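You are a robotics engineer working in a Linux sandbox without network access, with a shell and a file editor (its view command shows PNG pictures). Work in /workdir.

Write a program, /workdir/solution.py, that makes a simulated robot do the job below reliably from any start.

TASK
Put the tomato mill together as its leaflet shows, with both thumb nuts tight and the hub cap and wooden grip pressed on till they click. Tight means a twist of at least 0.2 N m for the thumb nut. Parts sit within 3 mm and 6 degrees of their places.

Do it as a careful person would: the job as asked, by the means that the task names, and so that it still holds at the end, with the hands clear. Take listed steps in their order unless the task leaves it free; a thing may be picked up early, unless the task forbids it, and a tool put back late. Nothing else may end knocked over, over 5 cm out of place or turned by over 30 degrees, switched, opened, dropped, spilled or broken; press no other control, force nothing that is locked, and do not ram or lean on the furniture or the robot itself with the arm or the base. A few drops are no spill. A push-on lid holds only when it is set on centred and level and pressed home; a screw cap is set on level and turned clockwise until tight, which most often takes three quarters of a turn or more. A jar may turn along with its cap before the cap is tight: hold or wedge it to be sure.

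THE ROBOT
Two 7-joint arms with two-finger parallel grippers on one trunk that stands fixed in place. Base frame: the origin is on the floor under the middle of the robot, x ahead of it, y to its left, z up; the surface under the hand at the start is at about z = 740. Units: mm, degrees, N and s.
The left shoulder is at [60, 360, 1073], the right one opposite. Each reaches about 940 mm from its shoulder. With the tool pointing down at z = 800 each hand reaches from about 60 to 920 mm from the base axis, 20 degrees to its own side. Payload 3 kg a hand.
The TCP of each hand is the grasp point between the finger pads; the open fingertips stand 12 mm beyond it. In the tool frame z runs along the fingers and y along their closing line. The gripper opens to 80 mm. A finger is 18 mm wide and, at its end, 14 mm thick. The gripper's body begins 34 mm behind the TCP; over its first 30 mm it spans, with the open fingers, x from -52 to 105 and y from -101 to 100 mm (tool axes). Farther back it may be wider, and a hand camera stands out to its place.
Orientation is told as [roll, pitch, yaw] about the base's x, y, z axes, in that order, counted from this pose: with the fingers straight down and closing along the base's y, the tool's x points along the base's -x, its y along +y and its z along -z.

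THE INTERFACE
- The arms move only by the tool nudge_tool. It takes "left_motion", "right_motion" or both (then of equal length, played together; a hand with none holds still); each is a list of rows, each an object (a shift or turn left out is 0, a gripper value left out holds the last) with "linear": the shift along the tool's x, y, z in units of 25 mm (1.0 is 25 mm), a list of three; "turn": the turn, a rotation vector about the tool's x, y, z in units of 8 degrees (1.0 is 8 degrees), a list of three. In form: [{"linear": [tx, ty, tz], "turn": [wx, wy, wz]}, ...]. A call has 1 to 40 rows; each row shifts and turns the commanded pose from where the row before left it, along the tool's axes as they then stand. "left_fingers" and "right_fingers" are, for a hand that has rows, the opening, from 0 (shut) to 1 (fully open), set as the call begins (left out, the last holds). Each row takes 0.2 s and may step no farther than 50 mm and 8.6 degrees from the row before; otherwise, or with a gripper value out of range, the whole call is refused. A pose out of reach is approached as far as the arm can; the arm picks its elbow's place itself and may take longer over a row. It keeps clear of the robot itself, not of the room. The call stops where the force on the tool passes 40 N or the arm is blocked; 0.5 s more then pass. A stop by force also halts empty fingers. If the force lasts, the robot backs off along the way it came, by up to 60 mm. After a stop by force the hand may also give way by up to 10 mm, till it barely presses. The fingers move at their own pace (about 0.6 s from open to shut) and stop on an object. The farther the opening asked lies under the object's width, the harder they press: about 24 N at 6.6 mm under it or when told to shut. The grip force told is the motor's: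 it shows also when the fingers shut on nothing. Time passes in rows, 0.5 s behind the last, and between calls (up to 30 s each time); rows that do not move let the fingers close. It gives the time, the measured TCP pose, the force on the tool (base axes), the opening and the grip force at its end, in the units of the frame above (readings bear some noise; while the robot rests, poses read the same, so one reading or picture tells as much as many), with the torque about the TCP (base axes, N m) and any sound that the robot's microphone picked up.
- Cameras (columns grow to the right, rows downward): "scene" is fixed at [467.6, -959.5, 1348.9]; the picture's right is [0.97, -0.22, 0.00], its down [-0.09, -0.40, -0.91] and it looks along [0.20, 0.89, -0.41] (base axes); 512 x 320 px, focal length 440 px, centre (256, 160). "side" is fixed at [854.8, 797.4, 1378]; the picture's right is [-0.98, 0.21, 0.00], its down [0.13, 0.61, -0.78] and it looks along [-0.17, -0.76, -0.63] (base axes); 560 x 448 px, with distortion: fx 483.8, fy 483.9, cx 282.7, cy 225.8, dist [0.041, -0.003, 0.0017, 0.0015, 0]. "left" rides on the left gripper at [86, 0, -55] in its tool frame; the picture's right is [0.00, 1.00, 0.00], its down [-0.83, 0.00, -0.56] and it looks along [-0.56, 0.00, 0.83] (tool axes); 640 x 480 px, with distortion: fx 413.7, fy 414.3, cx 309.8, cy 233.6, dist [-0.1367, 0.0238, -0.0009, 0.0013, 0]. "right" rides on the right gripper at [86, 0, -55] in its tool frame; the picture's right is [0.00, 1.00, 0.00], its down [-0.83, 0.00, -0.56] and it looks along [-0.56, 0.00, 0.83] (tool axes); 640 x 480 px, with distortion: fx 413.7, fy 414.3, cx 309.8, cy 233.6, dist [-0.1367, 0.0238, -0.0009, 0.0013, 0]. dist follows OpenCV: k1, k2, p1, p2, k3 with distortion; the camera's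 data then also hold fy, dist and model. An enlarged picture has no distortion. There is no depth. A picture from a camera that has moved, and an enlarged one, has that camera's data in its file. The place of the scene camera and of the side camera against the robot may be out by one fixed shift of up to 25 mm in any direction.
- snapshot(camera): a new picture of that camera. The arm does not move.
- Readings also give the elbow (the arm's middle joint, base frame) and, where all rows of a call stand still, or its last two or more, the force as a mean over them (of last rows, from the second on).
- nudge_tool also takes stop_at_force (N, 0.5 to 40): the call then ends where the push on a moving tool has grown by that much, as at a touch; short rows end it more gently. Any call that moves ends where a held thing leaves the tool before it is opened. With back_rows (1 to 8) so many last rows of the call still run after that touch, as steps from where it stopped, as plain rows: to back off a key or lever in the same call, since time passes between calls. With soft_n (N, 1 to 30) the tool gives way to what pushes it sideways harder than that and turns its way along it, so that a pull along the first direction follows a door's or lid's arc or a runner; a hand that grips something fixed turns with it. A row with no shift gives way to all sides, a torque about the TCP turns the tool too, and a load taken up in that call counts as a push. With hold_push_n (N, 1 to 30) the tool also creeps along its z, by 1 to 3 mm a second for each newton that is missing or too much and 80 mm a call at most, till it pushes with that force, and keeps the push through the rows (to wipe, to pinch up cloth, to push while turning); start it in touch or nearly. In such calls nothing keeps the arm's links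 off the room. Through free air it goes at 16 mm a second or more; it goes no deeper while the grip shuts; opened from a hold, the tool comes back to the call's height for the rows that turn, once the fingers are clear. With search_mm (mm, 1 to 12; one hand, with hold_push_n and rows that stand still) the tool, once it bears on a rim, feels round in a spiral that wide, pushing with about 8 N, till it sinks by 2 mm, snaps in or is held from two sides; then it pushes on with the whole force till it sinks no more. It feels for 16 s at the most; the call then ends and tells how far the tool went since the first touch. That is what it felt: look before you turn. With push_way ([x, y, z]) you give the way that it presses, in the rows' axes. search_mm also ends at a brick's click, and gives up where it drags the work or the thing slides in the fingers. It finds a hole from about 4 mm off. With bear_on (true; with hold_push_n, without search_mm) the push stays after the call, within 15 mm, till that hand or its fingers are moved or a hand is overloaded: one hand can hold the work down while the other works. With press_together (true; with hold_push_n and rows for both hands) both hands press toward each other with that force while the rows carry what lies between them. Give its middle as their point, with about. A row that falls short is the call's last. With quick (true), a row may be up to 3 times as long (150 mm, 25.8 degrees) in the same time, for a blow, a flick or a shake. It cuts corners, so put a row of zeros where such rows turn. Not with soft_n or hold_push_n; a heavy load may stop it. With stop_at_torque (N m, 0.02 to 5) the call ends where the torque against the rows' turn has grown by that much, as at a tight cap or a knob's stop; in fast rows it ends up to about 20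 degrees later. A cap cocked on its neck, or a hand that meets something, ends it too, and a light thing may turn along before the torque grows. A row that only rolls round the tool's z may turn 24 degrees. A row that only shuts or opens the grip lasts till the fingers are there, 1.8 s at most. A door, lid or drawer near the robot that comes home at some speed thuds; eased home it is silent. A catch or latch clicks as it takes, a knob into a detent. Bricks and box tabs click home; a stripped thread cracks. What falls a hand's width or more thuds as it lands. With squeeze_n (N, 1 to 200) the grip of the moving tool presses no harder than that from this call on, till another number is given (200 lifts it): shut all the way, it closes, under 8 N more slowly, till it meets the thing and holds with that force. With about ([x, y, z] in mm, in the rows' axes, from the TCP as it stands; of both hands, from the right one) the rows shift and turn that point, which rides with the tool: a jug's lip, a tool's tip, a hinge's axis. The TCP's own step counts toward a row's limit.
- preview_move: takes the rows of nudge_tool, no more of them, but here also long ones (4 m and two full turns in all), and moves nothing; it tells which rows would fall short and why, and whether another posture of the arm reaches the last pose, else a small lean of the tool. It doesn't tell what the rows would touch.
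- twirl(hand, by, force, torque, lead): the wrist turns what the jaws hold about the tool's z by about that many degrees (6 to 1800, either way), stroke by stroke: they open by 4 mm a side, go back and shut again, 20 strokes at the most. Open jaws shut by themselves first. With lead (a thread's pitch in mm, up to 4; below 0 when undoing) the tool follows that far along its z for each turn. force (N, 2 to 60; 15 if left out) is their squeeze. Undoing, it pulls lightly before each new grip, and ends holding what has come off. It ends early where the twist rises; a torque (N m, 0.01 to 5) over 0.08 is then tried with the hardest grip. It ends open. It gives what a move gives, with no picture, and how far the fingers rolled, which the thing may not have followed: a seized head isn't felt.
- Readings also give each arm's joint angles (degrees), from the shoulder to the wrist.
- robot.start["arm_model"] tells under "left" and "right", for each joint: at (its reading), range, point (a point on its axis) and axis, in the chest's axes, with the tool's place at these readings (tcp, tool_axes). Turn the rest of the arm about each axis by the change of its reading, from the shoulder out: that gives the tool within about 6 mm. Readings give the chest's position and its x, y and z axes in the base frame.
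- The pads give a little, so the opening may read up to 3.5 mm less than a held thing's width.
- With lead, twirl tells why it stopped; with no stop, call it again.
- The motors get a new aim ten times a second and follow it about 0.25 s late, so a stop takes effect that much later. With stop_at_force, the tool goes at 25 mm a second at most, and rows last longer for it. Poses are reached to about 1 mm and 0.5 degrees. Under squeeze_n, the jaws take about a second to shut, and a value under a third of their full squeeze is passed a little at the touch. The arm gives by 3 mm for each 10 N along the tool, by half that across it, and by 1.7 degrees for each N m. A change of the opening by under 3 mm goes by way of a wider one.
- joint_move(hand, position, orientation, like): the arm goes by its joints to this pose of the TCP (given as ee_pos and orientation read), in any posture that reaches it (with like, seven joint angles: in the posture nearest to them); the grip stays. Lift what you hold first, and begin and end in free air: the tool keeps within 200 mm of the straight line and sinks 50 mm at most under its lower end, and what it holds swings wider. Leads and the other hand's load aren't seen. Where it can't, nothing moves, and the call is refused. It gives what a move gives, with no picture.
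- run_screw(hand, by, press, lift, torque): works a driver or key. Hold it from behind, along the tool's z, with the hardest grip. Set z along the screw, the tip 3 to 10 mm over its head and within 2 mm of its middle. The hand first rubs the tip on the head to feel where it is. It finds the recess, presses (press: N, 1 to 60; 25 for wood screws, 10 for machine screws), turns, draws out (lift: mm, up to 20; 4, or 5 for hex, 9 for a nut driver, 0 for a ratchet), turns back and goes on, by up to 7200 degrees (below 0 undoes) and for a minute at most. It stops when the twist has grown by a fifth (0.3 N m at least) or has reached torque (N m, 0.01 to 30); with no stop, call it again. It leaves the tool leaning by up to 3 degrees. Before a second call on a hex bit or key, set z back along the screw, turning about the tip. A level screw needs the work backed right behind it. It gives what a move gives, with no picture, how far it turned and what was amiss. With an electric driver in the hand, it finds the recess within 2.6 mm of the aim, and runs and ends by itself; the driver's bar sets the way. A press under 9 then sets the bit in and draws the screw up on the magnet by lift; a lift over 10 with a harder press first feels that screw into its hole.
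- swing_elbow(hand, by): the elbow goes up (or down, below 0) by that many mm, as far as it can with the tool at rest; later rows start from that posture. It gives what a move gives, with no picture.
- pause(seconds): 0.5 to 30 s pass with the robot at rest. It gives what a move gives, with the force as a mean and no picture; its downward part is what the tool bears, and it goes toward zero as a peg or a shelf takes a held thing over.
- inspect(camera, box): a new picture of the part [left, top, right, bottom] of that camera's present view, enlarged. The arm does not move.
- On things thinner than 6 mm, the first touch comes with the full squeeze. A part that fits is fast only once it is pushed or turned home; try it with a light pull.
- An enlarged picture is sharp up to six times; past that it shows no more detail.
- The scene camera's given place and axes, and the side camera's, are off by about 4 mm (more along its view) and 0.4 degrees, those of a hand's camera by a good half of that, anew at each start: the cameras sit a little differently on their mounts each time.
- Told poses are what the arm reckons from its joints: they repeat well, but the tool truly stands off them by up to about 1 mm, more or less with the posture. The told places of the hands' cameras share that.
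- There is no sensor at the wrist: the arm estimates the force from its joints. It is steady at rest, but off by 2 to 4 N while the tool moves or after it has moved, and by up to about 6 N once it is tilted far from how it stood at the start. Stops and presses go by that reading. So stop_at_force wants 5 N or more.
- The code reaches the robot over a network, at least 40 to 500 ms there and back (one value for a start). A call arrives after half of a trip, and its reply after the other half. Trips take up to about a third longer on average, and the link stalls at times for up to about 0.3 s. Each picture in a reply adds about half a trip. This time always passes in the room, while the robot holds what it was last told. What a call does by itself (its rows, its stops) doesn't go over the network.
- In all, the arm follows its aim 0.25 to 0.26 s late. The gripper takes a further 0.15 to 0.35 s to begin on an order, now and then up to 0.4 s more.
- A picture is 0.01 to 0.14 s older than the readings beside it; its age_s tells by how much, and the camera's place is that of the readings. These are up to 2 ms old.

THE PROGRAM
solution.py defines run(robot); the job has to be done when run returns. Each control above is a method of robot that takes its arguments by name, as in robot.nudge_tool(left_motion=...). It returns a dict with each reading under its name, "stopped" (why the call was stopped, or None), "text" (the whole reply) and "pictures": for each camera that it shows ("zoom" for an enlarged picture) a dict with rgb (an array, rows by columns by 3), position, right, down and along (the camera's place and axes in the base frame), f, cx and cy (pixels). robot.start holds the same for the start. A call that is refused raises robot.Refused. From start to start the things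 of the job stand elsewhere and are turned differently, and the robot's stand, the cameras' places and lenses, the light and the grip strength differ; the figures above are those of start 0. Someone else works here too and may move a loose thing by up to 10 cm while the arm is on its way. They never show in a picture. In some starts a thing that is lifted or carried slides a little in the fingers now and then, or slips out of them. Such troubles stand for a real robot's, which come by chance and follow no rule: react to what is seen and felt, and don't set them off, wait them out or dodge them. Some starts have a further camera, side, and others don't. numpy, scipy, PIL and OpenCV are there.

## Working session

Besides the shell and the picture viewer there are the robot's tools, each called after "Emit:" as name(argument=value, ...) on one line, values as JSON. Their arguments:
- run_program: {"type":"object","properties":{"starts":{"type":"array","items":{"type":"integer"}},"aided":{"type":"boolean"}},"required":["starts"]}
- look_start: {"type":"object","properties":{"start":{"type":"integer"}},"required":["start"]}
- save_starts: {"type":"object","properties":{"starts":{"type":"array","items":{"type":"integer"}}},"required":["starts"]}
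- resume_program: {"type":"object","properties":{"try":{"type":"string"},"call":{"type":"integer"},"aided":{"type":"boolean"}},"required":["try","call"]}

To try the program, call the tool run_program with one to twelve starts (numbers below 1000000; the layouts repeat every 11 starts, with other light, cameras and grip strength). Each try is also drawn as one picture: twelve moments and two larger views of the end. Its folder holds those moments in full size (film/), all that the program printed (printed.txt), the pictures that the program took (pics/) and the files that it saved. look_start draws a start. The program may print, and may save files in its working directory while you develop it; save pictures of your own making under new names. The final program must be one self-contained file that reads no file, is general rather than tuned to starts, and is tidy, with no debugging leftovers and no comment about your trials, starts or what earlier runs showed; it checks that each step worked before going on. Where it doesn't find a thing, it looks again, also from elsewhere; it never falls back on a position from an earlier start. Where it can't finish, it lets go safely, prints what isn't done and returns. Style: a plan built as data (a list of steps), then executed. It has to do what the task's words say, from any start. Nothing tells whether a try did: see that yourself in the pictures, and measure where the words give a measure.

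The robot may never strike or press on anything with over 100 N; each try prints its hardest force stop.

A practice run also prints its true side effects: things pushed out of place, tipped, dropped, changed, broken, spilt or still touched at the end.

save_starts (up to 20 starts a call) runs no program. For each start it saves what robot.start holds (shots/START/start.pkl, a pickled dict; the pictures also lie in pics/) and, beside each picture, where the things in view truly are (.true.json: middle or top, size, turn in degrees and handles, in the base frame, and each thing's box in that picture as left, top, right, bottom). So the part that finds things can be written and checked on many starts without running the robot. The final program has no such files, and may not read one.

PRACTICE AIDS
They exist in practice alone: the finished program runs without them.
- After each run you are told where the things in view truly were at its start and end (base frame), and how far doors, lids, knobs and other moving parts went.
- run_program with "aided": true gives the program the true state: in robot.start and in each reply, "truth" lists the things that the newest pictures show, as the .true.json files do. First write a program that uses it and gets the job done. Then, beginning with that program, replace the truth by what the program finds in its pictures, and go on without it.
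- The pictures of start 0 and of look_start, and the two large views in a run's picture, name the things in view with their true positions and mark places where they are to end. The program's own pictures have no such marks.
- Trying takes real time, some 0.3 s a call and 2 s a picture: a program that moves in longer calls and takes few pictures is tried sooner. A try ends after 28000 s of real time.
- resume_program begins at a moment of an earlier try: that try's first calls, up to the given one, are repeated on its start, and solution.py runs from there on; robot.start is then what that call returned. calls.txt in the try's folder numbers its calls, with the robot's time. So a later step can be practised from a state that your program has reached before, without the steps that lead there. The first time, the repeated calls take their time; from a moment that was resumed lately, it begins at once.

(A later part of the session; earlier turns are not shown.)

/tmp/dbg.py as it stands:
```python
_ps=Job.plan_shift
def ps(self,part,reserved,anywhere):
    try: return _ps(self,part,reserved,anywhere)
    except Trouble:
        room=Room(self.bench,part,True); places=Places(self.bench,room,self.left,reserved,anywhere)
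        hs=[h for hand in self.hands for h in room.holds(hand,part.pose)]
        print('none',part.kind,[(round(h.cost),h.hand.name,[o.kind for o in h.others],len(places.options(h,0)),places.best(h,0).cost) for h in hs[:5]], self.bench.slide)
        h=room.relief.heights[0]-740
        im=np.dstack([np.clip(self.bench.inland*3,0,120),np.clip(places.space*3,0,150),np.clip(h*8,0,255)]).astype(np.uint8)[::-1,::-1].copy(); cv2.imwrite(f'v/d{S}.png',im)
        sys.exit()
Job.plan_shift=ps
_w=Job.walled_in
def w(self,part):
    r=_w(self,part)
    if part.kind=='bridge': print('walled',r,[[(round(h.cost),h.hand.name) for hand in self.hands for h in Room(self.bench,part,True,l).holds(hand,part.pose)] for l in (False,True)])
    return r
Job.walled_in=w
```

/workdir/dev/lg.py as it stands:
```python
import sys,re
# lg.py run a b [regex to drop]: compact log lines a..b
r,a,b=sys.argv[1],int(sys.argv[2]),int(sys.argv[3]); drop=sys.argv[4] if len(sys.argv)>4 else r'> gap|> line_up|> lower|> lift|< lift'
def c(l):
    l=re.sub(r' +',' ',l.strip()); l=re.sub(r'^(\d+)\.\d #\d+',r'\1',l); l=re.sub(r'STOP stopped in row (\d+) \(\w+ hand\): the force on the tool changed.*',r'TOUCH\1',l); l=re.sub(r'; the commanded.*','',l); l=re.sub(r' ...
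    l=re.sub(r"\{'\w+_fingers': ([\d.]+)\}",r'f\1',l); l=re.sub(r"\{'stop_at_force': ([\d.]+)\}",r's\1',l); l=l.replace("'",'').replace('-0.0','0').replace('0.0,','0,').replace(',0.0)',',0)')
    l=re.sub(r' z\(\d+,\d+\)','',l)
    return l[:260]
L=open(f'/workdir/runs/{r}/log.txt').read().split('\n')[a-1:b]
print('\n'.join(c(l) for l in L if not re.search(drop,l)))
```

```bash
cd /workdir; cat dev/mock.py
```

```text
# kinematic mock: vision replaced by truth; checks planner + job logic, counts time, flags collisions
exec(open('/workdir/dev/vt.py').read())
import traceback
S=int(sys.argv[1]); OPT=sys.argv[2:]
rng=np.random.default_rng(S)
start=pickle.load(open(f'/workdir/shots/{S}/start.pkl','rb'))
WORLD=[[k,T.copy(),False] for k,T in truths(S)]
cache=f'/workdir/dev/cache_{S}.pkl'
if not os.path.exists(cache):
    vs=sviews(S); b=Bench(); b.search([Sweep(vs,*AREA,c) for c in(1.5,3)]); b.read_table(vs); pickle.dump((b.inland,b.clutter,b.table),open(cache,'wb'))
INLAND,CLUTTER,TBL=pickle.load(open(cache,'rb'))
class Refused(Exception): pass
class Robot:
    Refused=Refused
    def __init__(s):
        s.start=start; s.t=0; s.calls=0; s.pics=0; s.T={}; s.w={}; s.held={}; s.heard=''
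        for h in ('left','right'):
            s.T[h]=Hand(s,h,start).tool; s.w[h]=79.9; s.held[h]=None
    def reply(s,**k):
        s.calls+=1; s.t+=0.8
        r={'stopped':None,'text':'','time_s':s.t}
        for h in s.T:
            r[h+'_ee_pos']=np.round(s.T[h][:3,3],1).tolist(); r[h+'_orientation']=np.round(Rotation.from_matrix((s.T[h]@inverse(DOWN))[:3,:3]).as_euler('xyz',degrees=True),1).tolist(); r[h+'_width']=s.w[h]; r[h+'_force']=[0,0,0]; r[h+'_torque']=[0,0,0]
        r.update(k); return r
    def walk(s,h,rows):
        T=s.T[h]
        for r in rows:
            T=T@pose(25*np.array(r.get('linear',(0,0,0))),8*np.array(r.get('turn',(0,0,0)))); yield T
    def support(s,w):
        k,T,_=w; st=next(x for x in WORLD if x[0]=='stand')[1]
        for step in PLAN[1:]:
            if step.kind==k and isinstance(step,Fitting):
                g=next(x for x in WORLD if x[0]==step.guide)
                seat=g[1]@pose(step.at); base=T if T[2,2]>0 else Part(k).turned_over(T)
                if (g[2] or step.guide=='stand') and flat((seat-base)[:3,3])<4: return seat[2,3]+(7 if k=='nut' and not any(x[0]=='nut' and x[2] and x[1][2,3]<seat[2,3]+6 and flat((x[1]-seat)[:3,3])<4 for x in WORLD) else 0),True
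        return TABLE,False
    def preview_move(s,**k):
        h=[x for x in k if x.endswith('_motion')][0][:-7]; H=Hand(s,h,start)
        return s.reply(text='would fall short' if any(np.isinf(H.strain(T)) for T in s.walk(h,k[h+'_motion'])) else 'ok')
    def nudge_tool(s,**k):
        stopped=None; extra={}; n=0
        for h in ('left','right'):
            rows=k.get(h+'_motion')
            if rows is None: continue
            assert 1<=len(rows)<=40
            for r in rows:
                if np.linalg.norm(r['linear'])*25>50 or np.linalg.norm(r['turn'])*8>8.6: raise Refused('row too long %s'%r)
            if h+'_fingers' in k:
                want=80*k[h+'_fingers']; assert 0<=want<=80
                if s.held[h] and want>s.w[h]:
                    w=s.held[h][0]; s.held[h]=None; z,seat=s.support(w); P=Part(w[0])
                    if not seat:
                        up=max(P.rests+[-Z]*P.flips,key=lambda u:(w[1][:3,:3]@u)[2]) if not(P.period==0 and abs(w[1][2,2])<.5) else None
                        if up is not None: w[1]=nudged(w[1],turn=turn_of(tipped(w[1][:3,:3]@up,Z,180)))
                    drop=P.shape.bottom(w[1])-z
                    if drop>2 and w[0]!='spring': print('   !! dropped',w[0],round(drop,1))
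                    w[1]=P.resting(w[1],z); w[2]=seat
                if want==0 and not s.held[h]:
                    best=min(WORLD,key=lambda w:np.linalg.norm(apply(w[1],SHAPES[w[0]].cloud)-s.T[h][:3,3],axis=1).min()+(8 if w[0]=='stand' else 0)-(4 if SHAPES[w[0]].radius<30 else 0))
                    s.held[h]=(best,inverse(s.T[h])@best[1]); s.w[h]=Part(best[0]).width or 4.3
                elif not s.held[h]: s.w[h]=want
            H=Hand(s,h,start); prev=s.T[h]; m=0
            for i,T in enumerate(s.walk(h,rows)):
                m+=max(0.2,np.linalg.norm((T-prev)[:3,3])/25 if 'stop_at_force' in k else 0); prev=T
                if s.held[h]:
                    w,g=s.held[h]; z,seat=s.support([w[0],T@g,0]); low=SHAPES[w[0]].bottom(T@g)
                    if low<z-(1.0 if 'stop_at_force' in k else 0.8) and w[0]!='stand':
                        if 'stop_at_force' in k:
                            T=raised(T,z-low); stopped='touch'
                            if w[0] in('cap','grip') and seat: extra['heard']='snap'
                        else: print('   !! rams',w[0],round(z-low,1))
                    w[1]=T@g
                    if 'slip' in OPT and w[0]!='stand' and not seat and 'stop_at_force' not in k and len(rows)>4 and rng.random()<0.008:
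                        P=Part(w[0]); R,_=P.rest_poses()[rng.integers(len(P.rests))]
                        for tr in range(200):
                            U=pose((*(w[1][:2,3]+rng.normal(0,20+tr/3,2)),0),(0,0,rng.uniform(0,360)))@R
                            if Relief(np.vstack([apply(x[1],SHAPES[x[0]].cloud) for x in WORLD if x is not w])).gap(P.points(U)*(1,1,0)+TABLE*Z,4)>-1: break
                        w[1]=U; s.held[h]=None; s.w[h]=0; stopped='the held thing left the tool'; print('   ** slip',w[0],U[:3,3].round(),U[2,2].round())
                elif 'stop_at_force' in k and T[2,3]<770.2 and flat((T-next(x for x in WORLD if x[0]=='stand')[1])[:3,3])<50:
                    T=raised(T,770.2-T[2,3]); stopped='touch'
                s.T[h]=T
                if np.isinf(H.strain(T)): print('   !! strain',h,T[:3,3].round(),round(yaw_of(T)),round(180-tilt_of(T)))
                s.collide(h)
                if stopped: break
            n=max(n,m)
        s.t+=n
        if 'stop_at_torque' in k: stopped='the torque grew'
        return s.reply(stopped=stopped,**extra)
    def collide(s,h):
        pts=apply(s.T[h],hand_points(s.w[h])); held=s.held[h][0] if s.held[h] else None
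        o='left' if h=='right' else 'right'
        if np.linalg.norm((s.T[h]-s.T[o])[:3,3])<500 and cKDTree(apply(s.T[o],hand_points(s.w[o]))).query(pts[::3],distance_upper_bound=30)[0].min()<25: print('   !! hands close',h)
        if pts[:,2].min()<TABLE: print('   !! hand in table',h)
        pts=pts[pts[:,2]<TABLE+200]
        for w in WORLD:
            if w is held or not len(pts): continue
            d=SHAPES[w[0]].depth(apply(inverse(w[1]),pts)).max()
            if d>0.7: print('   !! hand',h,'hits',w[0],round(d,1),s.T[h][:3,3].round())
            if held and flat((w[1]-held[1])[:3,3])<200:
                d=SHAPES[w[0]].depth(apply(inverse(w[1])@held[1],SHAPES[held[0]].cloud)).max()
                if d>(3.5 if w[2] or w[0]=='stand' else 1) and not w[2]&(held[0]=='stand'): print('   !! held',held[0],'hits',w[0],round(d,1),s.T[h][:3,3].round())
    def pic(s,name,camera):
        s.pics+=1; return s.reply(pictures={name:dict(start['pictures'][camera])})
    def snapshot(s,camera): return s.pic(camera,camera)
    def inspect(s,camera,box):
        assert 0<=box[0]<box[2]<=640 and 0<=box[1]<box[3]<=480,box
        return s.pic('zoom',camera)
    def pause(s,seconds): s.t+=seconds; return s.reply()
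    def twirl(s,hand,by,force,torque,lead=0):
        w=min([x for x in WORLD if x[0]=='nut'],key=lambda x:flat((x[1]-s.T[hand])[:3,3])); d=min(by/360*1.25,w[1][2,3]-902); w[1]=raised(w[1],-d); s.T[hand]=raised(s.T[hand],-d); s.t+=60*d/6; s.w[hand]=41
        return s.reply(stopped='tight: the twist reached' if d<by/360*1.25-.01 else None,**{'fingers rolled':d/1.25*360,'strokes':3})
def fit(bodies,views,spread,others=(),spans=(5,2,1),axes=None,near=None):
    shape,T=bodies[0]; k=next(k for k in SHAPES if SHAPES[k] is shape); P=Part(k); best=(1e9,None)
    for w in WORLD:
        if w[0]==k:
            for U in [w[1]]+[P.turned_over(w[1])]*P.flips:
                if P.period: U=min([U@pose(turn=(0,0,a)) for a in range(0,360,P.period)],key=lambda V:np.linalg.norm((V-T)[:3,:3]))
                else: U=nudged(T,(U-T)[:3,3],turn_of(tipped(T[:3,2],U[:3,2],180)))
                e=np.abs(P.points(U)-P.points(T)).max()
                if e<best[0]: best=e,U
    if best[0]>3+spans[0]*1.5: return Fit(T,0.1,0.1,0.8)
    return Fit(nudged(best[1],rng.normal(0,.1,3)),0.8-0.01*best[0],0.8,0.8)
def search(b,views):
    for part in b.missing():
        for w in WORLD:
            if w[0]==part.kind and not any(q.kind==w[0] and flat(q.middle()-apply(w[1],q.shape.middle))<8 for q in b.known()):
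                if w[1][2,2]<-.99 and part.flips: w[1]=part.turned_over(w[1])
                b.put(part,w[1].copy()); break
Bench.search=search
def read_table(b,views): b.inland,b.clutter,b.table,b.mapped=INLAND,CLUTTER,TBL,True
def sightings(b,part,sweeps,rests):
    out=[]
    for w in WORLD:
        if w[0]==part.kind and not w[2] and not any(q.kind==w[0] and flat(q.middle()-apply(w[1],q.shape.middle))<8 for q in b.known()):
            if w[1][2,2]<-.99 and part.flips: w[1]=part.turned_over(w[1])
            out.append(Sighting(.9,.9,Fit(w[1].copy(),.8,.8,.8)))
    return out
Bench.sightings=sightings
Bench.read_table=read_table
def find_mount(views): return CAMERA,1
robot=Robot()
def trace(name):
    f=getattr(Job,name)
    def g(self,*a,**k):
        t,c=robot.t,time.process_time()
        try: return f(self,*a,**k)
        finally:
            d=[x.kind if hasattr(x,'kind') else x.name for x in a if hasattr(x,'kind') or hasattr(x,'name')]
            hand=a[0] if a and isinstance(a[0],Hand) else a[1].hand if name=='pick' else self.left; d+=[hand.name]
            print('%6.0f %-10s %s  %.0fs cpu %.1f  tool %s yaw %.0f lean %.0f'%(t,name,d,robot.t-t,time.process_time()-c,hand.aim[:3,3].round(),hand.yaw(hand.aim),180-tilt_of(hand.aim)))
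    setattr(Job,name,g)
for n in (['pick','set_down','drag','bring_on','carry_out','survey'] if 'v' in OPT else []): trace(n)
if "d" in OPT: exec(open("/tmp/dbg.py").read())
run(robot)
print('START',S,'time %.0f calls %d pics %d cpu %.0f'%(robot.t,robot.calls,robot.pics,time.process_time()),'fitted',sum(w[2] for w in WORLD))
```

```bash
cd /workdir; a=$(grep -n "carry_out *spindle" runs/020_start9/log.txt | tail -1 | cut -d: -f1); python3 dev/lg.py 020_start9 $a $((a+85)) '> gap|> line_up|> lower|> lift|< lift|recheck|views_of|see_held|take_look|watch|askew stand|> askew' | cut -c1-150 | head -52
```

```text
1044 > carry_out spindle
1044 > true_up spindle
1048 . l 10 f0.38 (773.6,114.6,963.5) (-0.1,0,-64.4) F (0.8,-3.5,1.7) w 30.5
1049 . l 1 (773.8,114.8,963.9) (0,0,-64.3) F (0.6,-3.2,2.2) w 30.5
1049 fit463 refit_rider spindle [l93] e0.60 c0.79 s0.38 d (-0.2,-0.5,-0.1) (0,0,-1.1) mid (771.3,119.2,874.9) y-97.3 t0.0 TRUE (772,119,875) y-95.0 t0
1049 < askew (-3.0)
1051 . l 2 (773.5,115.1,949.4) (0,0,-64.3) F (1.7,-1.7,1.9) w 30.5
1054 . l 11 s8 (773.4,115.3,918.8) (0,0,-64.3) F (0.4,-1.8,2.0) w 30.5
1056 . l 3 f0.0 (773.3,115.2,918.9) (-0.1,0,-64.3) F (0.6,-2.0,1.8) w 9.4
1058 . l 2 f0.3 (773.3,115.2,918.9) (-0.1,0,-64.3) F (0.7,-1.7,1.4) w 24.4
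1060 . l 5 (772.9,115.0,964.4) (-0.1,0,-64.3) F (1.0,-2.7,-0.4) w 24.4
1060 fit465 refit_rider spindle [l94] e0.64 c0.80 s0.38 d (0,0,0) (0,0,-2.8) mid (771.3,119.1,875.0) y-97.3 t0.0 TRUE (772,119,875) y-95.0 t0
1060 < askew (-2.8)
1060 > carry_out crank
1060 < gap (-165.5,205.8)
1060 > bring_on crank
1060 > pick crank left
1063 . l 6 f0.48 (669.1,-61.8,955.8) (0.4,0.3,-81.5) F (2.2,-1.4,-0.3) w 38.4
1066 . l 4 (667.6,-61.4,800.9) (-0.1,0,-81.5) F (1.2,-1.0,0.3) w 38.4
1066 fit469 refit look_close crank [l96] e0.69 c0.91 s0.97 d (0.6,-1.2,0.2) (0,0,-0.5) mid (665.5,-84.3,754.2) y-97.3 t0.0 TRUE (665,-84,754) y-97.0 t
1068 . l 3 (668.0,-62.9,781.2) (-0.2,0,-82.4) F (0.9,-3.4,1.2) w 38.4
1069 . l 2 s9 (668.1,-62.2,773.1) (-0.2,0,-82.4) F (1.8,-1.8,0.2) w 38.4
1071 . l 4 s9 (668.5,-62.8,755.1) (-0.2,0,-82.4) F (2.1,-1.4,0.8) w 38.4
1073 . l 3 f0.0 (668.6,-62.7,755.0) (-0.2,0,-82.4) F (1.7,-1.9,0.4) w 23.3
1074 . l 4 s14 (667.9,-62.2,770.2) (-0.1,0,-82.4) F (1.0,-2.5,0.1) w 22.6
1079 . l 15 (773.2,115.9,954.5) (0.1,-1.5,-81.2) F (1.6,-3.0,-1.4) w 22.6
1080 . l 1 (773.3,116.1,954.7) (0.2,-1.4,-81.2) F (1.3,-1.8,-0.5) w 22.6
1080 fit477 refit_rider spindle [l98] e0.55 c0.71 s0.25 d (0.2,0.3,0) (0,0,-0.9) mid (771.7,119.5,875.0) y-98.1 t0.0 TRUE (772,119,875) y-95.0 t0
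1080 fit479 line_up crank [l98] e0.62 c0.86 s0.87 d (0.2,0.9,-0.8) (-0.2,0.3,-0.1) mid (770.9,94.8,953.0) y-97.3 t0.4 TRUE (768,94,954) y-104.0 t1
1080 < gap (33.7,1.1)
1082 . l 2 (773.5,116.0,949.4) (0.6,-1.6,-82.1) F (1.1,-1.8,0.8) w 22.6
1084 . l 2 (773.7,115.5,946.2) (0.4,-1.5,-82.1) F (1.0,-1.6,0) w 22.6
1088 . l 14 s6 (774.0,114.4,921.3) (0.8,-1.1,-82.1) F (-0.7,-1.2,1.4) w 22.6 TOUCH14
1088 < lower (1.0)
1088 fit484 refit_rider spindle [l99] e0.67 c0.75 s0.18 d (0,0.3,0) (0,0,0.1) mid (772.0,119.3,875.0) y-98.0 t0.0 TRUE (772,119,875) y-95.0 t0
1088 fit486 line_up crank [l99] e0.64 c0.73 s0.76 d (-0.1,1.3,-1.1) (-0.1,0.3,0) mid (771.0,93.6,918.9) y-98.2 t0.5 TRUE (768,93,920) y-105.0 t1
1088 < gap (-0.3,0.5)
1088 > let_go left
1090 . l 2 f0.48 (774.0,114.4,921.3) (0.8,-1.1,-82.1) F (0.2,-1.4,1.5) w 38.5
1092 . l 5 (773.0,114.4,966.6) (0.8,-1.1,-82.1) F (0.9,-2.1,-0.5) w 38.5
1092 > confirm crank crank
1092 fit488 refit_rider spindle [l100] e0.58 c0.98 s0.18 d (-0.1,-1.1,0) (0,0,-0.6) mid (771.6,117.8,875.0) y-98.3 t0.0 TRUE (772,119,875) y-95.0 t0
1092 fit490 fit_on_guide crank [l100] e0.60 c0.67 s0.90 d (0.1,0.2,0.1) (0.7,-0.7,-1.5) mid (769.6,92.4,919.3) y-100.1 t1.0 TRUE (768,93,920) y-104.0 
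1092 < gap (0.3,0.4)
1092 > carry_out cap
1092 > press_on cap
1092 < gap (-178.0,294.3)
1092 > bring_on cap
1092 > pick cap right
1100 . l 12 f1.0 (460.7,338.6,1103.6) (0.1,-0.2,0) F (1.8,-2.2,1.6) w 79.6
1105 . r 13 f0.42 (720,-175.9,956.9) (0.2,-0.2,-45.2) F (0.4,0.7,1.7) w 34.2
1108 . r 4 (718.1,-175.6,799.2) (0.1,-0.2,-45.2) F (-0.1,0.4,1.1) w 34.2
```

```bash
cd /workdir; wc -l src/*; cat src/a_shapes.py src/b_models.py
```

```text
   220 src/a_shapes.py
    51 src/b_models.py
   257 src/c_vision.py
    96 src/d_search.py
   152 src/e_hands.py
   137 src/f_parts.py
   149 src/g_bench.py
   195 src/h_planning.py
   689 src/i_job.py
  1946 total
"""Put the tomato mill together.

The left hand builds the mill with its fingers pointing down. The right hand fetches what lies
beyond the left one's reach and watches each fit from the side. Parts are found by matching solid
models of them to the hand cameras' pictures. Units are mm, degrees and N; poses are 4 x 4 matrices.
"""
import functools
import itertools
from collections import namedtuple

import cv2
import numpy as np
from scipy import ndimage
from scipy.spatial import cKDTree
from scipy.spatial.transform import Rotation

# ---------------------------------------------------------------- poses

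X, Y, Z = np.eye(3)


def pose(at=(0, 0, 0), turn=(0, 0, 0)):
    """A pose from a place and a rotation vector in degrees."""
    T = np.eye(4)
    T[:3, :3] = cv2.Rodrigues(np.radians(np.asarray(turn, float)))[0]
    T[:3, 3] = at
    return T


def inverse(T):
    out = np.eye(4)
    out[:3, :3] = T[:3, :3].T
    out[:3, 3] = -T[:3, 3] @ T[:3, :3]
    return out


def apply(T, points):
    return np.asarray(points, float) @ T[:3, :3].T + T[:3, 3]


def nudged(T, shift=(0, 0, 0), turn=(0, 0, 0)):
    """T shifted along the base axes and turned about its own origin."""
    out = pose(turn=turn) @ T
    out[:3, 3] = T[:3, 3] + shift
    return out


def turn_of(R):
    return np.degrees(Rotation.from_matrix(R[:3, :3]).as_rotvec())


def slid_to(T, other):
    """T moved toward the other pose as far as a level slide and a turn about the vertical go."""
    return nudged(T, (other - T)[:3, 3] * (1, 1, 0), turn_of(other @ inverse(T)) * Z)


def heading(v):
    return float(np.degrees(np.arctan2(v[1], v[0])))


def towards(angle):
    return np.array([np.cos(np.radians(angle)), np.sin(np.radians(angle)), 0.0])


def wrap(angle, period=360):
    return (angle + period / 2) % period - period / 2


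def tilt_of(T):
    return float(np.degrees(np.arccos(np.clip(T[2, 2], -1, 1))))


def unit(v):
    return v / (np.linalg.norm(v, axis=-1, keepdims=True) + 1e-12)


def flat(v):
    return float(np.hypot(v[0], v[1]))


def dots(a, b):
    return np.einsum("...i,...i->...", a, b)


# ---------------------------------------------------------------- solid models


class Solid:
    """A regular section with the given radius at each height, drawn out along x and y by stretch."""

    def __init__(self, profile, sides=64, at=None, stretch=(0, 0), hollow=False, tone="steel"):
        self.r, self.z = np.array(profile, float).T
        self.sides, self.stretch, self.hollow, self.tone = sides, np.array(stretch, float), hollow, tone
        self.at = np.eye(4) if at is None else at
        self.back = inverse(self.at)

    def depth(self, points):
        p = apply(self.back, points)
        x, y = (np.maximum(np.abs(p[..., k]) - self.stretch[k], 0) for k in (0, 1))
        if self.sides == 4:
            out = np.maximum(x, y)
        elif self.sides == 6:
            out = np.maximum(x, 0.5 * x + 0.866 * y)
        else:
            out = np.hypot(x, y)
        z = p[..., 2]
        return np.minimum(np.interp(z, self.z, self.r) - out, np.minimum(z - self.z[0], self.z[-1] - z))

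    def mesh(self):
        """Rings of corners from the bottom's middle to the top's, and the normals of the faces between."""
        step = 2 * np.pi / self.sides
        angles = (np.arange(self.sides) + 0.5) * step
        ring = np.stack([np.cos(angles), np.sin(angles)], 1) / (np.cos(step / 2) if self.sides <= 6 else 1)
        r, z = np.r_[0, self.r, 0], np.r_[self.z[0], self.z, self.z[-1]]
        xy = r[:, None, None] * ring + np.sign(ring) * self.stretch * (r > 0)[:, None, None]
        corners = np.dstack([xy, np.repeat(z[:, None], self.sides, 1)])
        slope = unit(np.stack([np.diff(z), -np.diff(r)], 1))
        normals = np.dstack([np.outer(slope[:, 0], np.cos(angles + step / 2)),
                             np.outer(slope[:, 0], np.sin(angles + step / 2)),
                             np.repeat(slope[:, 1:], self.sides, 1)])
        return apply(self.at, corners), normals @ self.at[:3, :3].T * (-1 if self.hollow else 1)

    def edges(self, step):
        """Points on the mesh's edges, with their directions and the normals on either side."""
        corners, normals = self.mesh()
        rows = []
        for k in range(1, len(corners) - 1):
            ring = np.vstack([corners[k], corners[k][:1]])
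            run = np.r_[0, np.cumsum(np.linalg.norm(np.diff(ring, axis=0), axis=1))]
            s = np.arange(step / 2, run[-1], step)
            i = np.searchsorted(run, s) - 1
            way = unit(ring[i + 1] - ring[i])
            rows.append(np.stack([ring[i] + way * (s - run[i])[:, None], way, normals[k - 1, i], normals[k, i]], 1))
            rise = corners[k + 1] - corners[k]
            count = int(round(np.linalg.norm(rise[0]) / step)) if k < len(corners) - 2 else 0
            for share in (np.arange(count) + 0.5) / max(count, 1):
                rows.append(np.stack([corners[k] + share * rise, unit(rise), np.roll(normals[k], 1, 0), normals[k]], 1))
        return np.concatenate(rows)

    def skin(self, step):
        """Points strewn over the faces, with their normals."""
        corners, normals = self.mesh()
        a, b, c, d = corners[:-1], np.roll(corners, -1, 1)[:-1], corners[1:], np.roll(corners, -1, 1)[1:]
        area = np.linalg.norm(np.cross(d - a, c - b), axis=-1).ravel() / 2
        chance = np.random.default_rng(0)
        count = int(area.sum() / step ** 2) + 4
        i = np.searchsorted(np.cumsum(area), (np.arange(count) + 0.5) / count * area.sum())
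        a, b, c, d = (v.reshape(-1, 3)[i] for v in (a, b, c, d))
        s, t = chance.random((2, count, 1))
        return np.stack([(a + s * (b - a)) * (1 - t) + (c + s * (d - c)) * t, normals.reshape(-1, 3)[i]], 1)


def box(low, high, at=None, tone="steel"):
    low, high = np.array(low, float), np.array(high, float)
    half = (high - low) / 2
    r = min(half[:2])
    place = (np.eye(4) if at is None else at) @ pose((low + high) / 2)
    return Solid([(r, -half[2]), (r, half[2])], 4, place, half[:2] - r, tone=tone)


def bore(r, z0, z1, x=0.0, sides=64, tone="steel"):
    return Solid([(r, z0), (r, z1)], sides, pose((x, 0, 0)), hollow=True, tone=tone)


class Shape:
    """A body made of solids, less the hollow ones."""

    def __init__(self, solids, step=1.5):
        self.solids, self.step = solids, step
        rows = np.concatenate([s.edges(step) for s in solids])
        p, _, a, b = rows.transpose(1, 0, 2)
        crease = dots(a, b) < 0.8
        inside = sum(self.depth(p + 0.3 * (i * a + j * b)) > 0 for i in (1, -1) for j in (1, -1))
        smooth = (self.depth(p + 0.3 * a) < 0) & (self.depth(p - 0.3 * a) > 0)
        keep = np.where(crease, inside % 2 == 1, smooth)
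        self.lines, self.crease = rows[keep], crease[keep]
        skins = [s.skin(2 * step) for s in solids]
        tones = np.concatenate([[s.tone] * len(k) for s, k in zip(solids, skins)])
        p, n = np.concatenate(skins).transpose(1, 0, 2)
        keep = (self.depth(p + 0.3 * n) < 0) & (self.depth(p - 0.3 * n) > 0)
        self.skin, self.normals, self.tones = p[keep], n[keep], tones[keep]
        points = np.vstack([self.skin, self.lines[self.crease, 0]])
        self.low, self.high = points.min(0), points.max(0)
        self.middle = (self.low + self.high) / 2
        self.radius = float(np.linalg.norm(points - self.middle, axis=1).max())
        order = np.argsort(-np.linalg.norm(points - self.middle, axis=1))
        self.cloud = points[order][np.unique(np.round(points[order] / 5), axis=0, return_index=True)[1]]

    def depth(self, points):
        """About how far each point lies inside (below 0: outside)."""
        depth = np.max([s.depth(points) for s in self.solids if not s.hollow], 0)
        for s in self.solids:
            if s.hollow:
                depth = np.minimum(depth, -s.depth(points))
        return depth

    def bottom(self, T):
        """The height of the lowest point in the pose T."""
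        return float((self.lines[:, 0] @ T[2, :3]).min() + T[2, 3])

    def outline(self, eye):
        """The edges that face the eye, as points and directions."""
        p, way, a, b = self.lines.transpose(1, 0, 2)
        front_a, front_b = dots(eye - p, a) > 0, dots(eye - p, b) > 0
        keep = (front_a != front_b) | self.crease
        return p[keep], way[keep]

    def hides(self, points, eye):
        """Which of the points this body hides from the eye."""
        way = unit(eye - points) + 1e-9
        a, b = (self.low - points) / way, (self.high - points) / way
        near = np.maximum(np.minimum(a, b).max(1), 1.2)
        far = np.minimum(np.maximum(a, b).min(1), np.linalg.norm(eye - points, axis=1))
        hidden = np.zeros(len(points), bool)
        counts = np.maximum(np.ceil((far - near) / 1.8), 0).astype(int)
        ray = np.repeat(np.arange(len(points)), counts)
        along = near[ray] + 1.8 * (np.arange(len(ray)) - np.repeat(np.cumsum(counts) - counts, counts))
        if len(ray):
            hidden[ray[self.depth(points[ray] + along[:, None] * way[ray]) > 0.25]] = True
        return hidden


POST = 78.0        # the posts' distance from the mill's axis
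CRANK = 48.0       # the crank pin's distance from the axis


def post(x):
    return Solid([(8, 18), (8, 123), (4, 123), (4, 173), (3.2, 173.5), (2.9, 176)], at=pose((x, 0, 0)))


def paddle(angle):
    return box((10.5, -10, -1.7), (36, 10, 1.7), pose(turn=(0, 0, angle)) @ pose((0, 6.3, 9), (46, 0, 0)), "black")


SHAPES = {
    "stand": Shape([Solid([(8, 4), (8, 16), (6, 18)], stretch=(87, 49.5), tone="red"), Solid([(20, 0), (20, 4)]),
                    Solid([(47.3, 18), (47.3, 22)], tone="red"), bore(43, 18, 22, tone="red"),
                    post(POST), post(-POST)], 1.5),
    "cup": Shape([Solid([(41, 0), (41, 52)], tone="white"), bore(38, 3, 52, tone="white")], 3),
    "bowl": Shape([Solid([(44, 0), (44, 7), (63, 50)]), box((-91, -12, 45), (91, 12, 50)),
                   Solid([(34, 0), (34, 3), (41, 3), (41, 7), (60, 50)], hollow=True),
                   bore(5, 45, 50, POST), bore(5, 45, 50, -POST)], 2.5),
    "sieve": Shape([Solid([(40, 0), (40, 3), (6, 3), (6, 16), (4.5, 21)])], 2),
    "spindle": Shape([Solid([(11.3, 0), (12, 14), (12, 25)], tone="black"), Solid([(7, 25), (7, 80.5), (6, 81.5)]),
                      Solid([(5.1, 81.5), (5.1, 92), (4.1, 94)], 6), Solid([(3, 94), (3, 100), (2, 102)]),
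                      paddle(31.8), paddle(151.8), paddle(271.8), bore(6.5, 0, 19, tone="black")], 1.2),
    "sleeve": Shape([Solid([(9.45, 0), (9.45, 22)], tone="black"), bore(4.5, 0, 22, tone="black")], 1),
    "spring": Shape([Solid([(10.1, 0), (10.1, 40.6)], tone="wire"), bore(8.3, 0, 41, tone="wire")], 1),
    "bridge": Shape([box((-91, -14, 0), (91, 14, 12), tone="red"), bore(7.8, 0, 12, tone="red"),
                     bore(4.9, 0, 12, POST, tone="red"), bore(4.9, 0, 12, -POST, tone="red")], 2),
    "nut": Shape([Solid([(8, 0), (8, 4.4), (13.5, 4.4), (13.5, 13.8)], tone="brass"), bore(4.4, 0, 14, tone="brass")], 1),
    "crank": Shape([Solid([(12.3, 0), (12.3, 12)]), box((8, -6.5, 0), (56, 6.5, 12)), bore(5.4, 0, 12, sides=6),
                    Solid([(4, 12), (4, 26), (3, 28)], at=pose((CRANK, 0, 0)))], 1),
    "cap": Shape([Solid([(10.3, 0), (10.3, 11.2), (9.6, 12.8), (5, 13.7), (1, 14)], tone="red"), bore(3.3, 0, 9, tone="red")], 1),
    "grip": Shape([Solid([(12.5, 0), (12.5, 33.5), (11.7, 35.3), (1, 36)], tone="wood"), bore(4.3, 0, 18, tone="wood")], 1),
}

# Edges of the finger on the tool's +y side, measured from its pad's face.
FINGER_EDGES = np.array([
    [(8.4, 13.4, 9.35), (8.3, 1.5, 9.45)], [(8.68, 14.44, 7.0), (9.02, 14.23, -5.8)],
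    [(8.35, 9.36, 8.5), (8.7, 9.35, 0.0)], [(8.6, 7.98, -6.76), (-7.4, 8.0, -6.77)],
    [(-8.4, 0.7, -6.2), (-8.06, 7.4, -6.57)], [(-8.8, 8.5, -7.6), (-10.3, 16.3, -21.5)],
    [(9.0, 16.1, -7.4), (10.0, 22.0, -17.0)]])
FINGER = Shape([box((-9.5, 0, -7), (9.5, 15, 12)),
                box((-11, 0, -26), (11, 8.5, 1), pose((0, 7.3, -6.5), (30, 0, 0))),
                box((-11.5, 15.5, -40), (11.5, 28, -22))], 3)
# What the hand takes up besides its fingers: body, plug, camera with its bracket, wrist and cable.
PALM = Shape([box((-24, -101, -60), (24, 101, -34)), box((-32, -102, -112), (32, 102, -42)),
              box((-53, -30, -85), (-24, 30, -39)), box((70, -16, -85), (108, 16, -44)),
              box((24, -16, -105), (90, 16, -62)), Solid([(52, -330), (52, -105)]),
              box((-25, 0, -165), (25, 92, -112), pose(turn=(0, 0, -45)))], 4)
```

```bash
cd /workdir; cat src/c_vision.py
```

```text
# ---------------------------------------------------------------- pictures

TABLE = 740.0
CAMERA = pose((86, 0, -55)) @ pose(turn=(0, -34.2, 0)) @ pose(turn=(0, 0, 90))   # in the tool frame
# Colours as log(red / green) and log(blue / green) against the table's grey, and how far they may stray.
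TONES = {"red": (1.25, -0.05, 0.55), "brass": (0.25, -1.2, 0.5), "wood": (0.33, -0.5, 0.2),
         "steel": (0, 0, 0.16), "wire": (0, 0, 0.16), "white": (0.03, -0.05, 0.12), "black": (0, 0, 0.35)}


def finger_bodies(tool, opening):
    return [(FINGER, tool @ pose(turn=(0, 0, angle)) @ pose((0, opening / 2, 0))) for angle in (0, 180)]


def in_sight(points, eye, bodies):
    """Which of the points none of the bodies hides from the eye."""
    seen = np.ones(len(points), bool)
    for shape, T in bodies:
        back = inverse(T)
        seen[seen] = ~shape.hides(apply(back, points[seen]), apply(back, eye))
    return seen


class View:
    """A picture of a hand's camera, with the hand's pose and opening when it was taken."""

    def __init__(self, picture, hand, tool, opening, mount=CAMERA, grey=None):
        self.image = np.asarray(picture["rgb"], np.float32)
        self.focal = np.array([picture["f"], picture.get("fy") or picture["f"]], float)
        self.centre = np.array([picture["cx"], picture["cy"]], float) - 0.5
        self.lens = np.zeros(5) if picture.get("dist") is None else np.array(picture["dist"], float)
        self.size = np.array(self.image.shape[1::-1])
        self.hand, self.tool, self.opening, self.grey, self.blockers = hand, tool, opening, grey, []
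        self.smooth = cv2.GaussianBlur(self.image, (0, 0), max(0.7, self.focal[0] / 1500))
        self.mount_at(mount)

    def mount_at(self, mount):
        self.camera = self.tool @ mount
        self.shift(np.eye(4))
        self.fingers = finger_bodies(self.tool, self.opening)
        self.free = np.ones(self.image.shape[:2], np.uint8)
        for shape, T in self.fingers:
            for solid in shape.solids:
                spots = self.project(apply(T, solid.edges(4)[:, 0]), keep=True)
                cv2.fillConvexPoly(self.free, cv2.convexHull(np.round(spots).astype(np.int32)), 0)

    def shift(self, move):
        self.camera = move @ self.camera
        self.eye, self.back = self.camera[:3, 3], inverse(self.camera)

    def project(self, points, keep=False):
        """Pixels of points; those behind the camera or far off its view are sent out of the picture."""
        p = apply(self.back, points)
        depth = np.maximum(p[..., 2], 1)
        x, y = p[..., 0] / depth, p[..., 1] / depth
        k1, k2, p1, p2, _ = self.lens
        r2 = np.minimum(x * x + y * y, 1.7)
        gain = 1 + k1 * r2 + k2 * r2 * r2
        spots = np.stack([x * gain + 2 * p1 * x * y + p2 * (r2 + 2 * x * x),
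                          y * gain + p1 * (r2 + 2 * y * y) + 2 * p2 * x * y], -1) * self.focal + self.centre
        return spots if keep else np.where((p[..., 2] > 20)[..., None], spots, -1000)

    def within(self, spots, border=3):
        return ((spots >= border) & (spots < self.size - 1 - border)).all(-1)

    def sample(self, spots, image=None):
        shape = spots.shape[:-1]
        grid = spots.reshape(len(spots), -1, 2).astype(np.float32)
        out = cv2.remap(self.smooth if image is None else image, grid, None, cv2.INTER_LINEAR,
                        borderMode=cv2.BORDER_REPLICATE)
        return out.reshape(shape + out.shape[2:])

    def sees(self, points, bodies):
        """Which of the points lie in the picture and aren't hidden by the fingers or the bodies."""
        seen = self.within(self.project(points))
        seen[seen] = in_sight(points[seen], self.eye, self.fingers + self.blockers + bodies)
        return seen

    def tone(self, colours, tone):
        """How well colours of this picture go with the named tone, from 0 to 1."""
        red, blue, spread = TONES[tone]
        c = np.log((colours + 6) / (self.grey + 6))
        off_red, off_blue = c[..., 0] - c[..., 1] - red, c[..., 2] - c[..., 1] - blue
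        match = np.exp(-(off_red ** 2 + off_blue ** 2) / (2 * spread ** 2))
        if tone == "black":
            match = match * np.clip((-0.25 - c[..., 1]) / 0.35, 0, 1)
        if tone == "white":
            match = match * np.clip((c[..., 1] + 0.35) / 0.35, 0, 1)
        return match


# ---------------------------------------------------------------- fitting a model to pictures

REACH = 14      # samples on either side of an edge


class Fit(namedtuple("Fit", "pose edges colour shown")):
    """A fitted pose, the shares of its edges that were found and of its colours that match, and how much of it shows."""

    @property
    def quality(self):
        return self.edges * min(1.0, self.colour / 0.3)

    @property
    def good(self):
        return self.quality > 0.38 and self.shown > 0.04


def profiles(view, points, ways, span):
    """Edge strength across each model edge, within span mm, and how a shift of the point moves across it."""
    spots = view.project(points)
    slopes = np.stack([view.project(points + 0.1 * axis) - spots for axis in (X, Y, Z)], -1) / 0.1
    along = np.einsum("nij,nj->ni", slopes, ways)
    weight = np.linalg.norm(along, axis=1)
    along = unit(along)
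    across = along[:, ::-1] * (1, -1)
    gradient = np.einsum("ni,nij->nj", across, slopes)
    scale = np.linalg.norm(gradient, axis=1)
    blur = max(1.0, view.focal[0] / 900)
    pitch = np.maximum(span * scale / (REACH - 2), 0.6 * blur)
    offsets = np.arange(-REACH - 1, REACH + 2)[None, :, None] * pitch[:, None, None] * across[:, None]
    reach = np.maximum(0.4 * scale, 0.9)[:, None, None] * along[:, None]
    colours = sum(view.sample(spots[:, None] + offsets + k * reach) for k in (-1, 0, 1)) / 3
    level = np.sqrt(colours.mean(-1)[:, 1:-1] + 20)
    change = np.linalg.norm(colours[:, 2:] - colours[:, :-2], axis=-1) / level
    floor = max(0.3, 2.0 * np.percentile(change, 30))
    return change, floor, gradient / scale[:, None], pitch / scale, np.minimum(weight / scale, 1), 1 / scale


def peaks(change, floor, pitch):
    """The four strongest edges of each profile: their offsets in mm and their strengths."""
    before, here, after = change[:, :-2], change[:, 1:-1], change[:, 2:]
    top = np.where((here > before) & (here >= after), here, 0)
    best = np.argsort(-top, 1)[:, :4]
    before, here, after, top = (np.take_along_axis(v, best, 1) for v in (before, here, after, top))
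    offset = best + 1 - REACH + np.clip(0.5 * (before - after) / np.minimum(before - 2 * here + after, -1e-6), -0.5, 0.5)
    strength = top ** 2 / (top ** 2 + floor ** 2) * (0.35 + 0.65 * top / (top[:, :1] + 1e-6))
    return offset * pitch[:, None], strength


def fit_edges(edges, T, views, spread, spans, axes=None):
    """Move the pose T till the model's edges lie on the pictures' edges.

    edges(view, T) gives the visible edges in the model's frame. spread is how far T may be out: three
    shifts and three turns along the axes given (the base's, if none). Returns the pose and the share
    of the edges that were found.
    """
    basis = np.kron(np.eye(2), np.eye(3) if axes is None else axes[:3, :3]) * np.maximum(spread, 1e-3)
    start, state, found = T, np.zeros(6), 0.0
    for turn, span in enumerate(spans):
        rows = []
        if turn < 2:
            models = [edges(view, T) for view in views]
        for view, (points, ways) in zip(views, models):
            if len(points) > 5:
                arms = points @ T[:3, :3].T
                change, floor, gradient, pitch, weight, pixel = profiles(view, arms + T[:3, 3], ways @ T[:3, :3].T, span)
                slope = np.hstack([gradient, np.radians(np.cross(arms, gradient))]) @ basis
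                rows.append((slope, *peaks(change, floor, pitch), weight, pixel))
        if not rows:
            break
        slope, offset, strength, weight, pixel = (np.concatenate(v) for v in zip(*rows))
        count, step = len(slope), np.zeros(6)
        grain = np.maximum(0.7 * pixel, 0.15)
        if turn == 0:
            step = best_step(slope, offset, strength * weight[:, None], span)
        for width in np.geomspace(max(span / 5, 0.3), max(span / 12, 0.2), 6):
            width = np.maximum(width, grain)
            miss = offset - (slope @ step)[:, None]
            share = strength * np.exp(-0.5 * (miss / width[:, None]) ** 2)
            total = share.sum(1)
            trust = weight * total / (total + 0.25) / width ** 2 * min(1.0, 16 * len(rows) / count)
            normal = slope.T @ (slope * trust[:, None]) + np.eye(6)
            pull = slope.T @ (trust * (share * miss).sum(1) / (total + 1e-9)) - (state + step)
            step = step + np.linalg.solve(normal, pull)
        miss = (offset - (slope @ step)[:, None]) / np.maximum(grain * 1.3, 0.35)[:, None]
        found = float(np.average((strength * np.exp(-0.5 * miss ** 2)).max(1), weights=weight + 1e-6))
        state = state + step
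        move = basis @ state
        T = nudged(start, move[:3], move[3:])
    return T, found


def best_step(slope, offset, strength, span):
    """The step that meets the most edges, out of a grid over the three ways that move them most."""
    every = max(1, len(slope) // 250)
    slope, offset, strength = slope[::every], offset[::every], strength[::every]
    sizes, ways = np.linalg.eigh(slope.T @ slope / len(slope))
    width = span / 7
    ladders = []
    for size, way in zip(np.sqrt(np.maximum(sizes[-3:], 1e-9)), ways.T[-3:]):
        limit = min(2.5, span / (1.4 * size))
        rungs = int(min(limit * size * 1.4 / width, 7))
        ladders.append(np.outer(np.linspace(-limit, limit, 2 * rungs + 1) * (rungs > 0), way))
    steps = (ladders[0][:, None, None] + ladders[1][None, :, None] + ladders[2][None, None]).reshape(-1, 6)
    grid = np.linspace(-2 * span, 2 * span, 85)
    table = (strength[:, :, None] * np.exp(-0.5 * ((offset[:, :, None] - grid) / width) ** 2)).max(1)
    cells = np.clip(np.round((steps @ slope.T - grid[0]) / (grid[1] - grid[0])), 0, 84).astype(int)
    return steps[np.argmax(table[np.arange(len(slope)), cells].mean(1) - 0.004 * (steps ** 2).sum(1))]


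def fit(bodies, views, spread, others=(), spans=(5, 2, 1), axes=None, near=None):
    """Fit the bodies as one to the views, and tell the first one's pose.

    others are bodies that may hide them; near, if given, picks the points of theirs that count.
    """
    start = bodies[0][1]
    members = [(shape, inverse(start) @ T) for shape, T in bodies]
    others = [(shape, T) for shape, T in others if flat((T - start)[:3, 3]) < shape.radius + 220]

    def pick(view, T, points, most):
        """Of points in the first body's frame, a fair sample, and which of that sample the view shows."""
        wanted = np.flatnonzero(near(apply(T, points))) if near else np.arange(len(points))
        wanted = wanted[::view.within(view.project(apply(T, points[wanted]))).sum() // most + 1]
        return wanted, view.sees(apply(T, points[wanted]), [(shape, T @ at) for shape, at in members] + others)

    def edges(view, T):
        lines = [(shape.outline(apply(inverse(T @ at), view.eye)), at) for shape, at in members]
        points = np.vstack([apply(at, points) for (points, _), at in lines])
        ways = np.vstack([ways @ at[:3, :3].T for (_, ways), at in lines])
        wanted, seen = pick(view, T, points, 600)
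        return points[wanted[seen]], ways[wanted[seen]]

    T, found = fit_edges(edges, start, views, spread, spans, axes)
    shape, matches, shown = bodies[0][0], [np.zeros(0)], 0.0
    for view in views:
        front = np.flatnonzero(dots(unit(apply(inverse(T), view.eye) - shape.skin), shape.normals) > 0.25)
        wanted, seen = pick(view, T, shape.skin[front] + 0.3 * shape.normals[front], 150)
        shown, seen = max(shown, seen.sum() / max(len(seen), 1)), front[wanted[seen]]
        for tone in set(shape.tones[seen]):
            spots = view.project(apply(T, shape.skin[seen[shape.tones[seen] == tone]]))
            matches.append(view.tone(view.sample(spots), tone))
    matches = np.concatenate(matches)
    return Fit(T, found, float(matches.mean()) if len(matches) else 0.0, shown)


def find_mount(views):
    """Where the camera truly sits on the hand, from the fingers' edges in its pictures."""
    share = np.linspace(0, 1, 14)[:, None, None]
    points = (FINGER_EDGES[:, 0] * (1 - share) + FINGER_EDGES[:, 1] * share).reshape(-1, 3)
    ways = np.tile(unit(FINGER_EDGES[:, 1] - FINGER_EDGES[:, 0]), (len(share), 1))
    back = inverse(CAMERA)

    def edges(view, T):
        near = points + (0, view.opening / 2, 0)
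        p, w = np.vstack([near, near * (1, -1, 1)]), np.vstack([ways, ways * (1, -1, 1)])
        p, w = apply(back, p), w @ back[:3, :3].T
        seen = view.within(view.project(apply(T, p)))
        return p[seen], w[seen]

    for view in views:
        view.eye, view.back = np.zeros(3), np.eye(4)
    tries = [fit_edges(edges, pose((0, 0, depth)), views, (3, 3, 4, 0.05, 0.05, 0.3), (7, 2, 1, 0.7))
             for depth in (-10, -5, 0, 5, 10)]
    T, found = max(tries, key=lambda t: t[1])
    return CAMERA @ inverse(T), found
```

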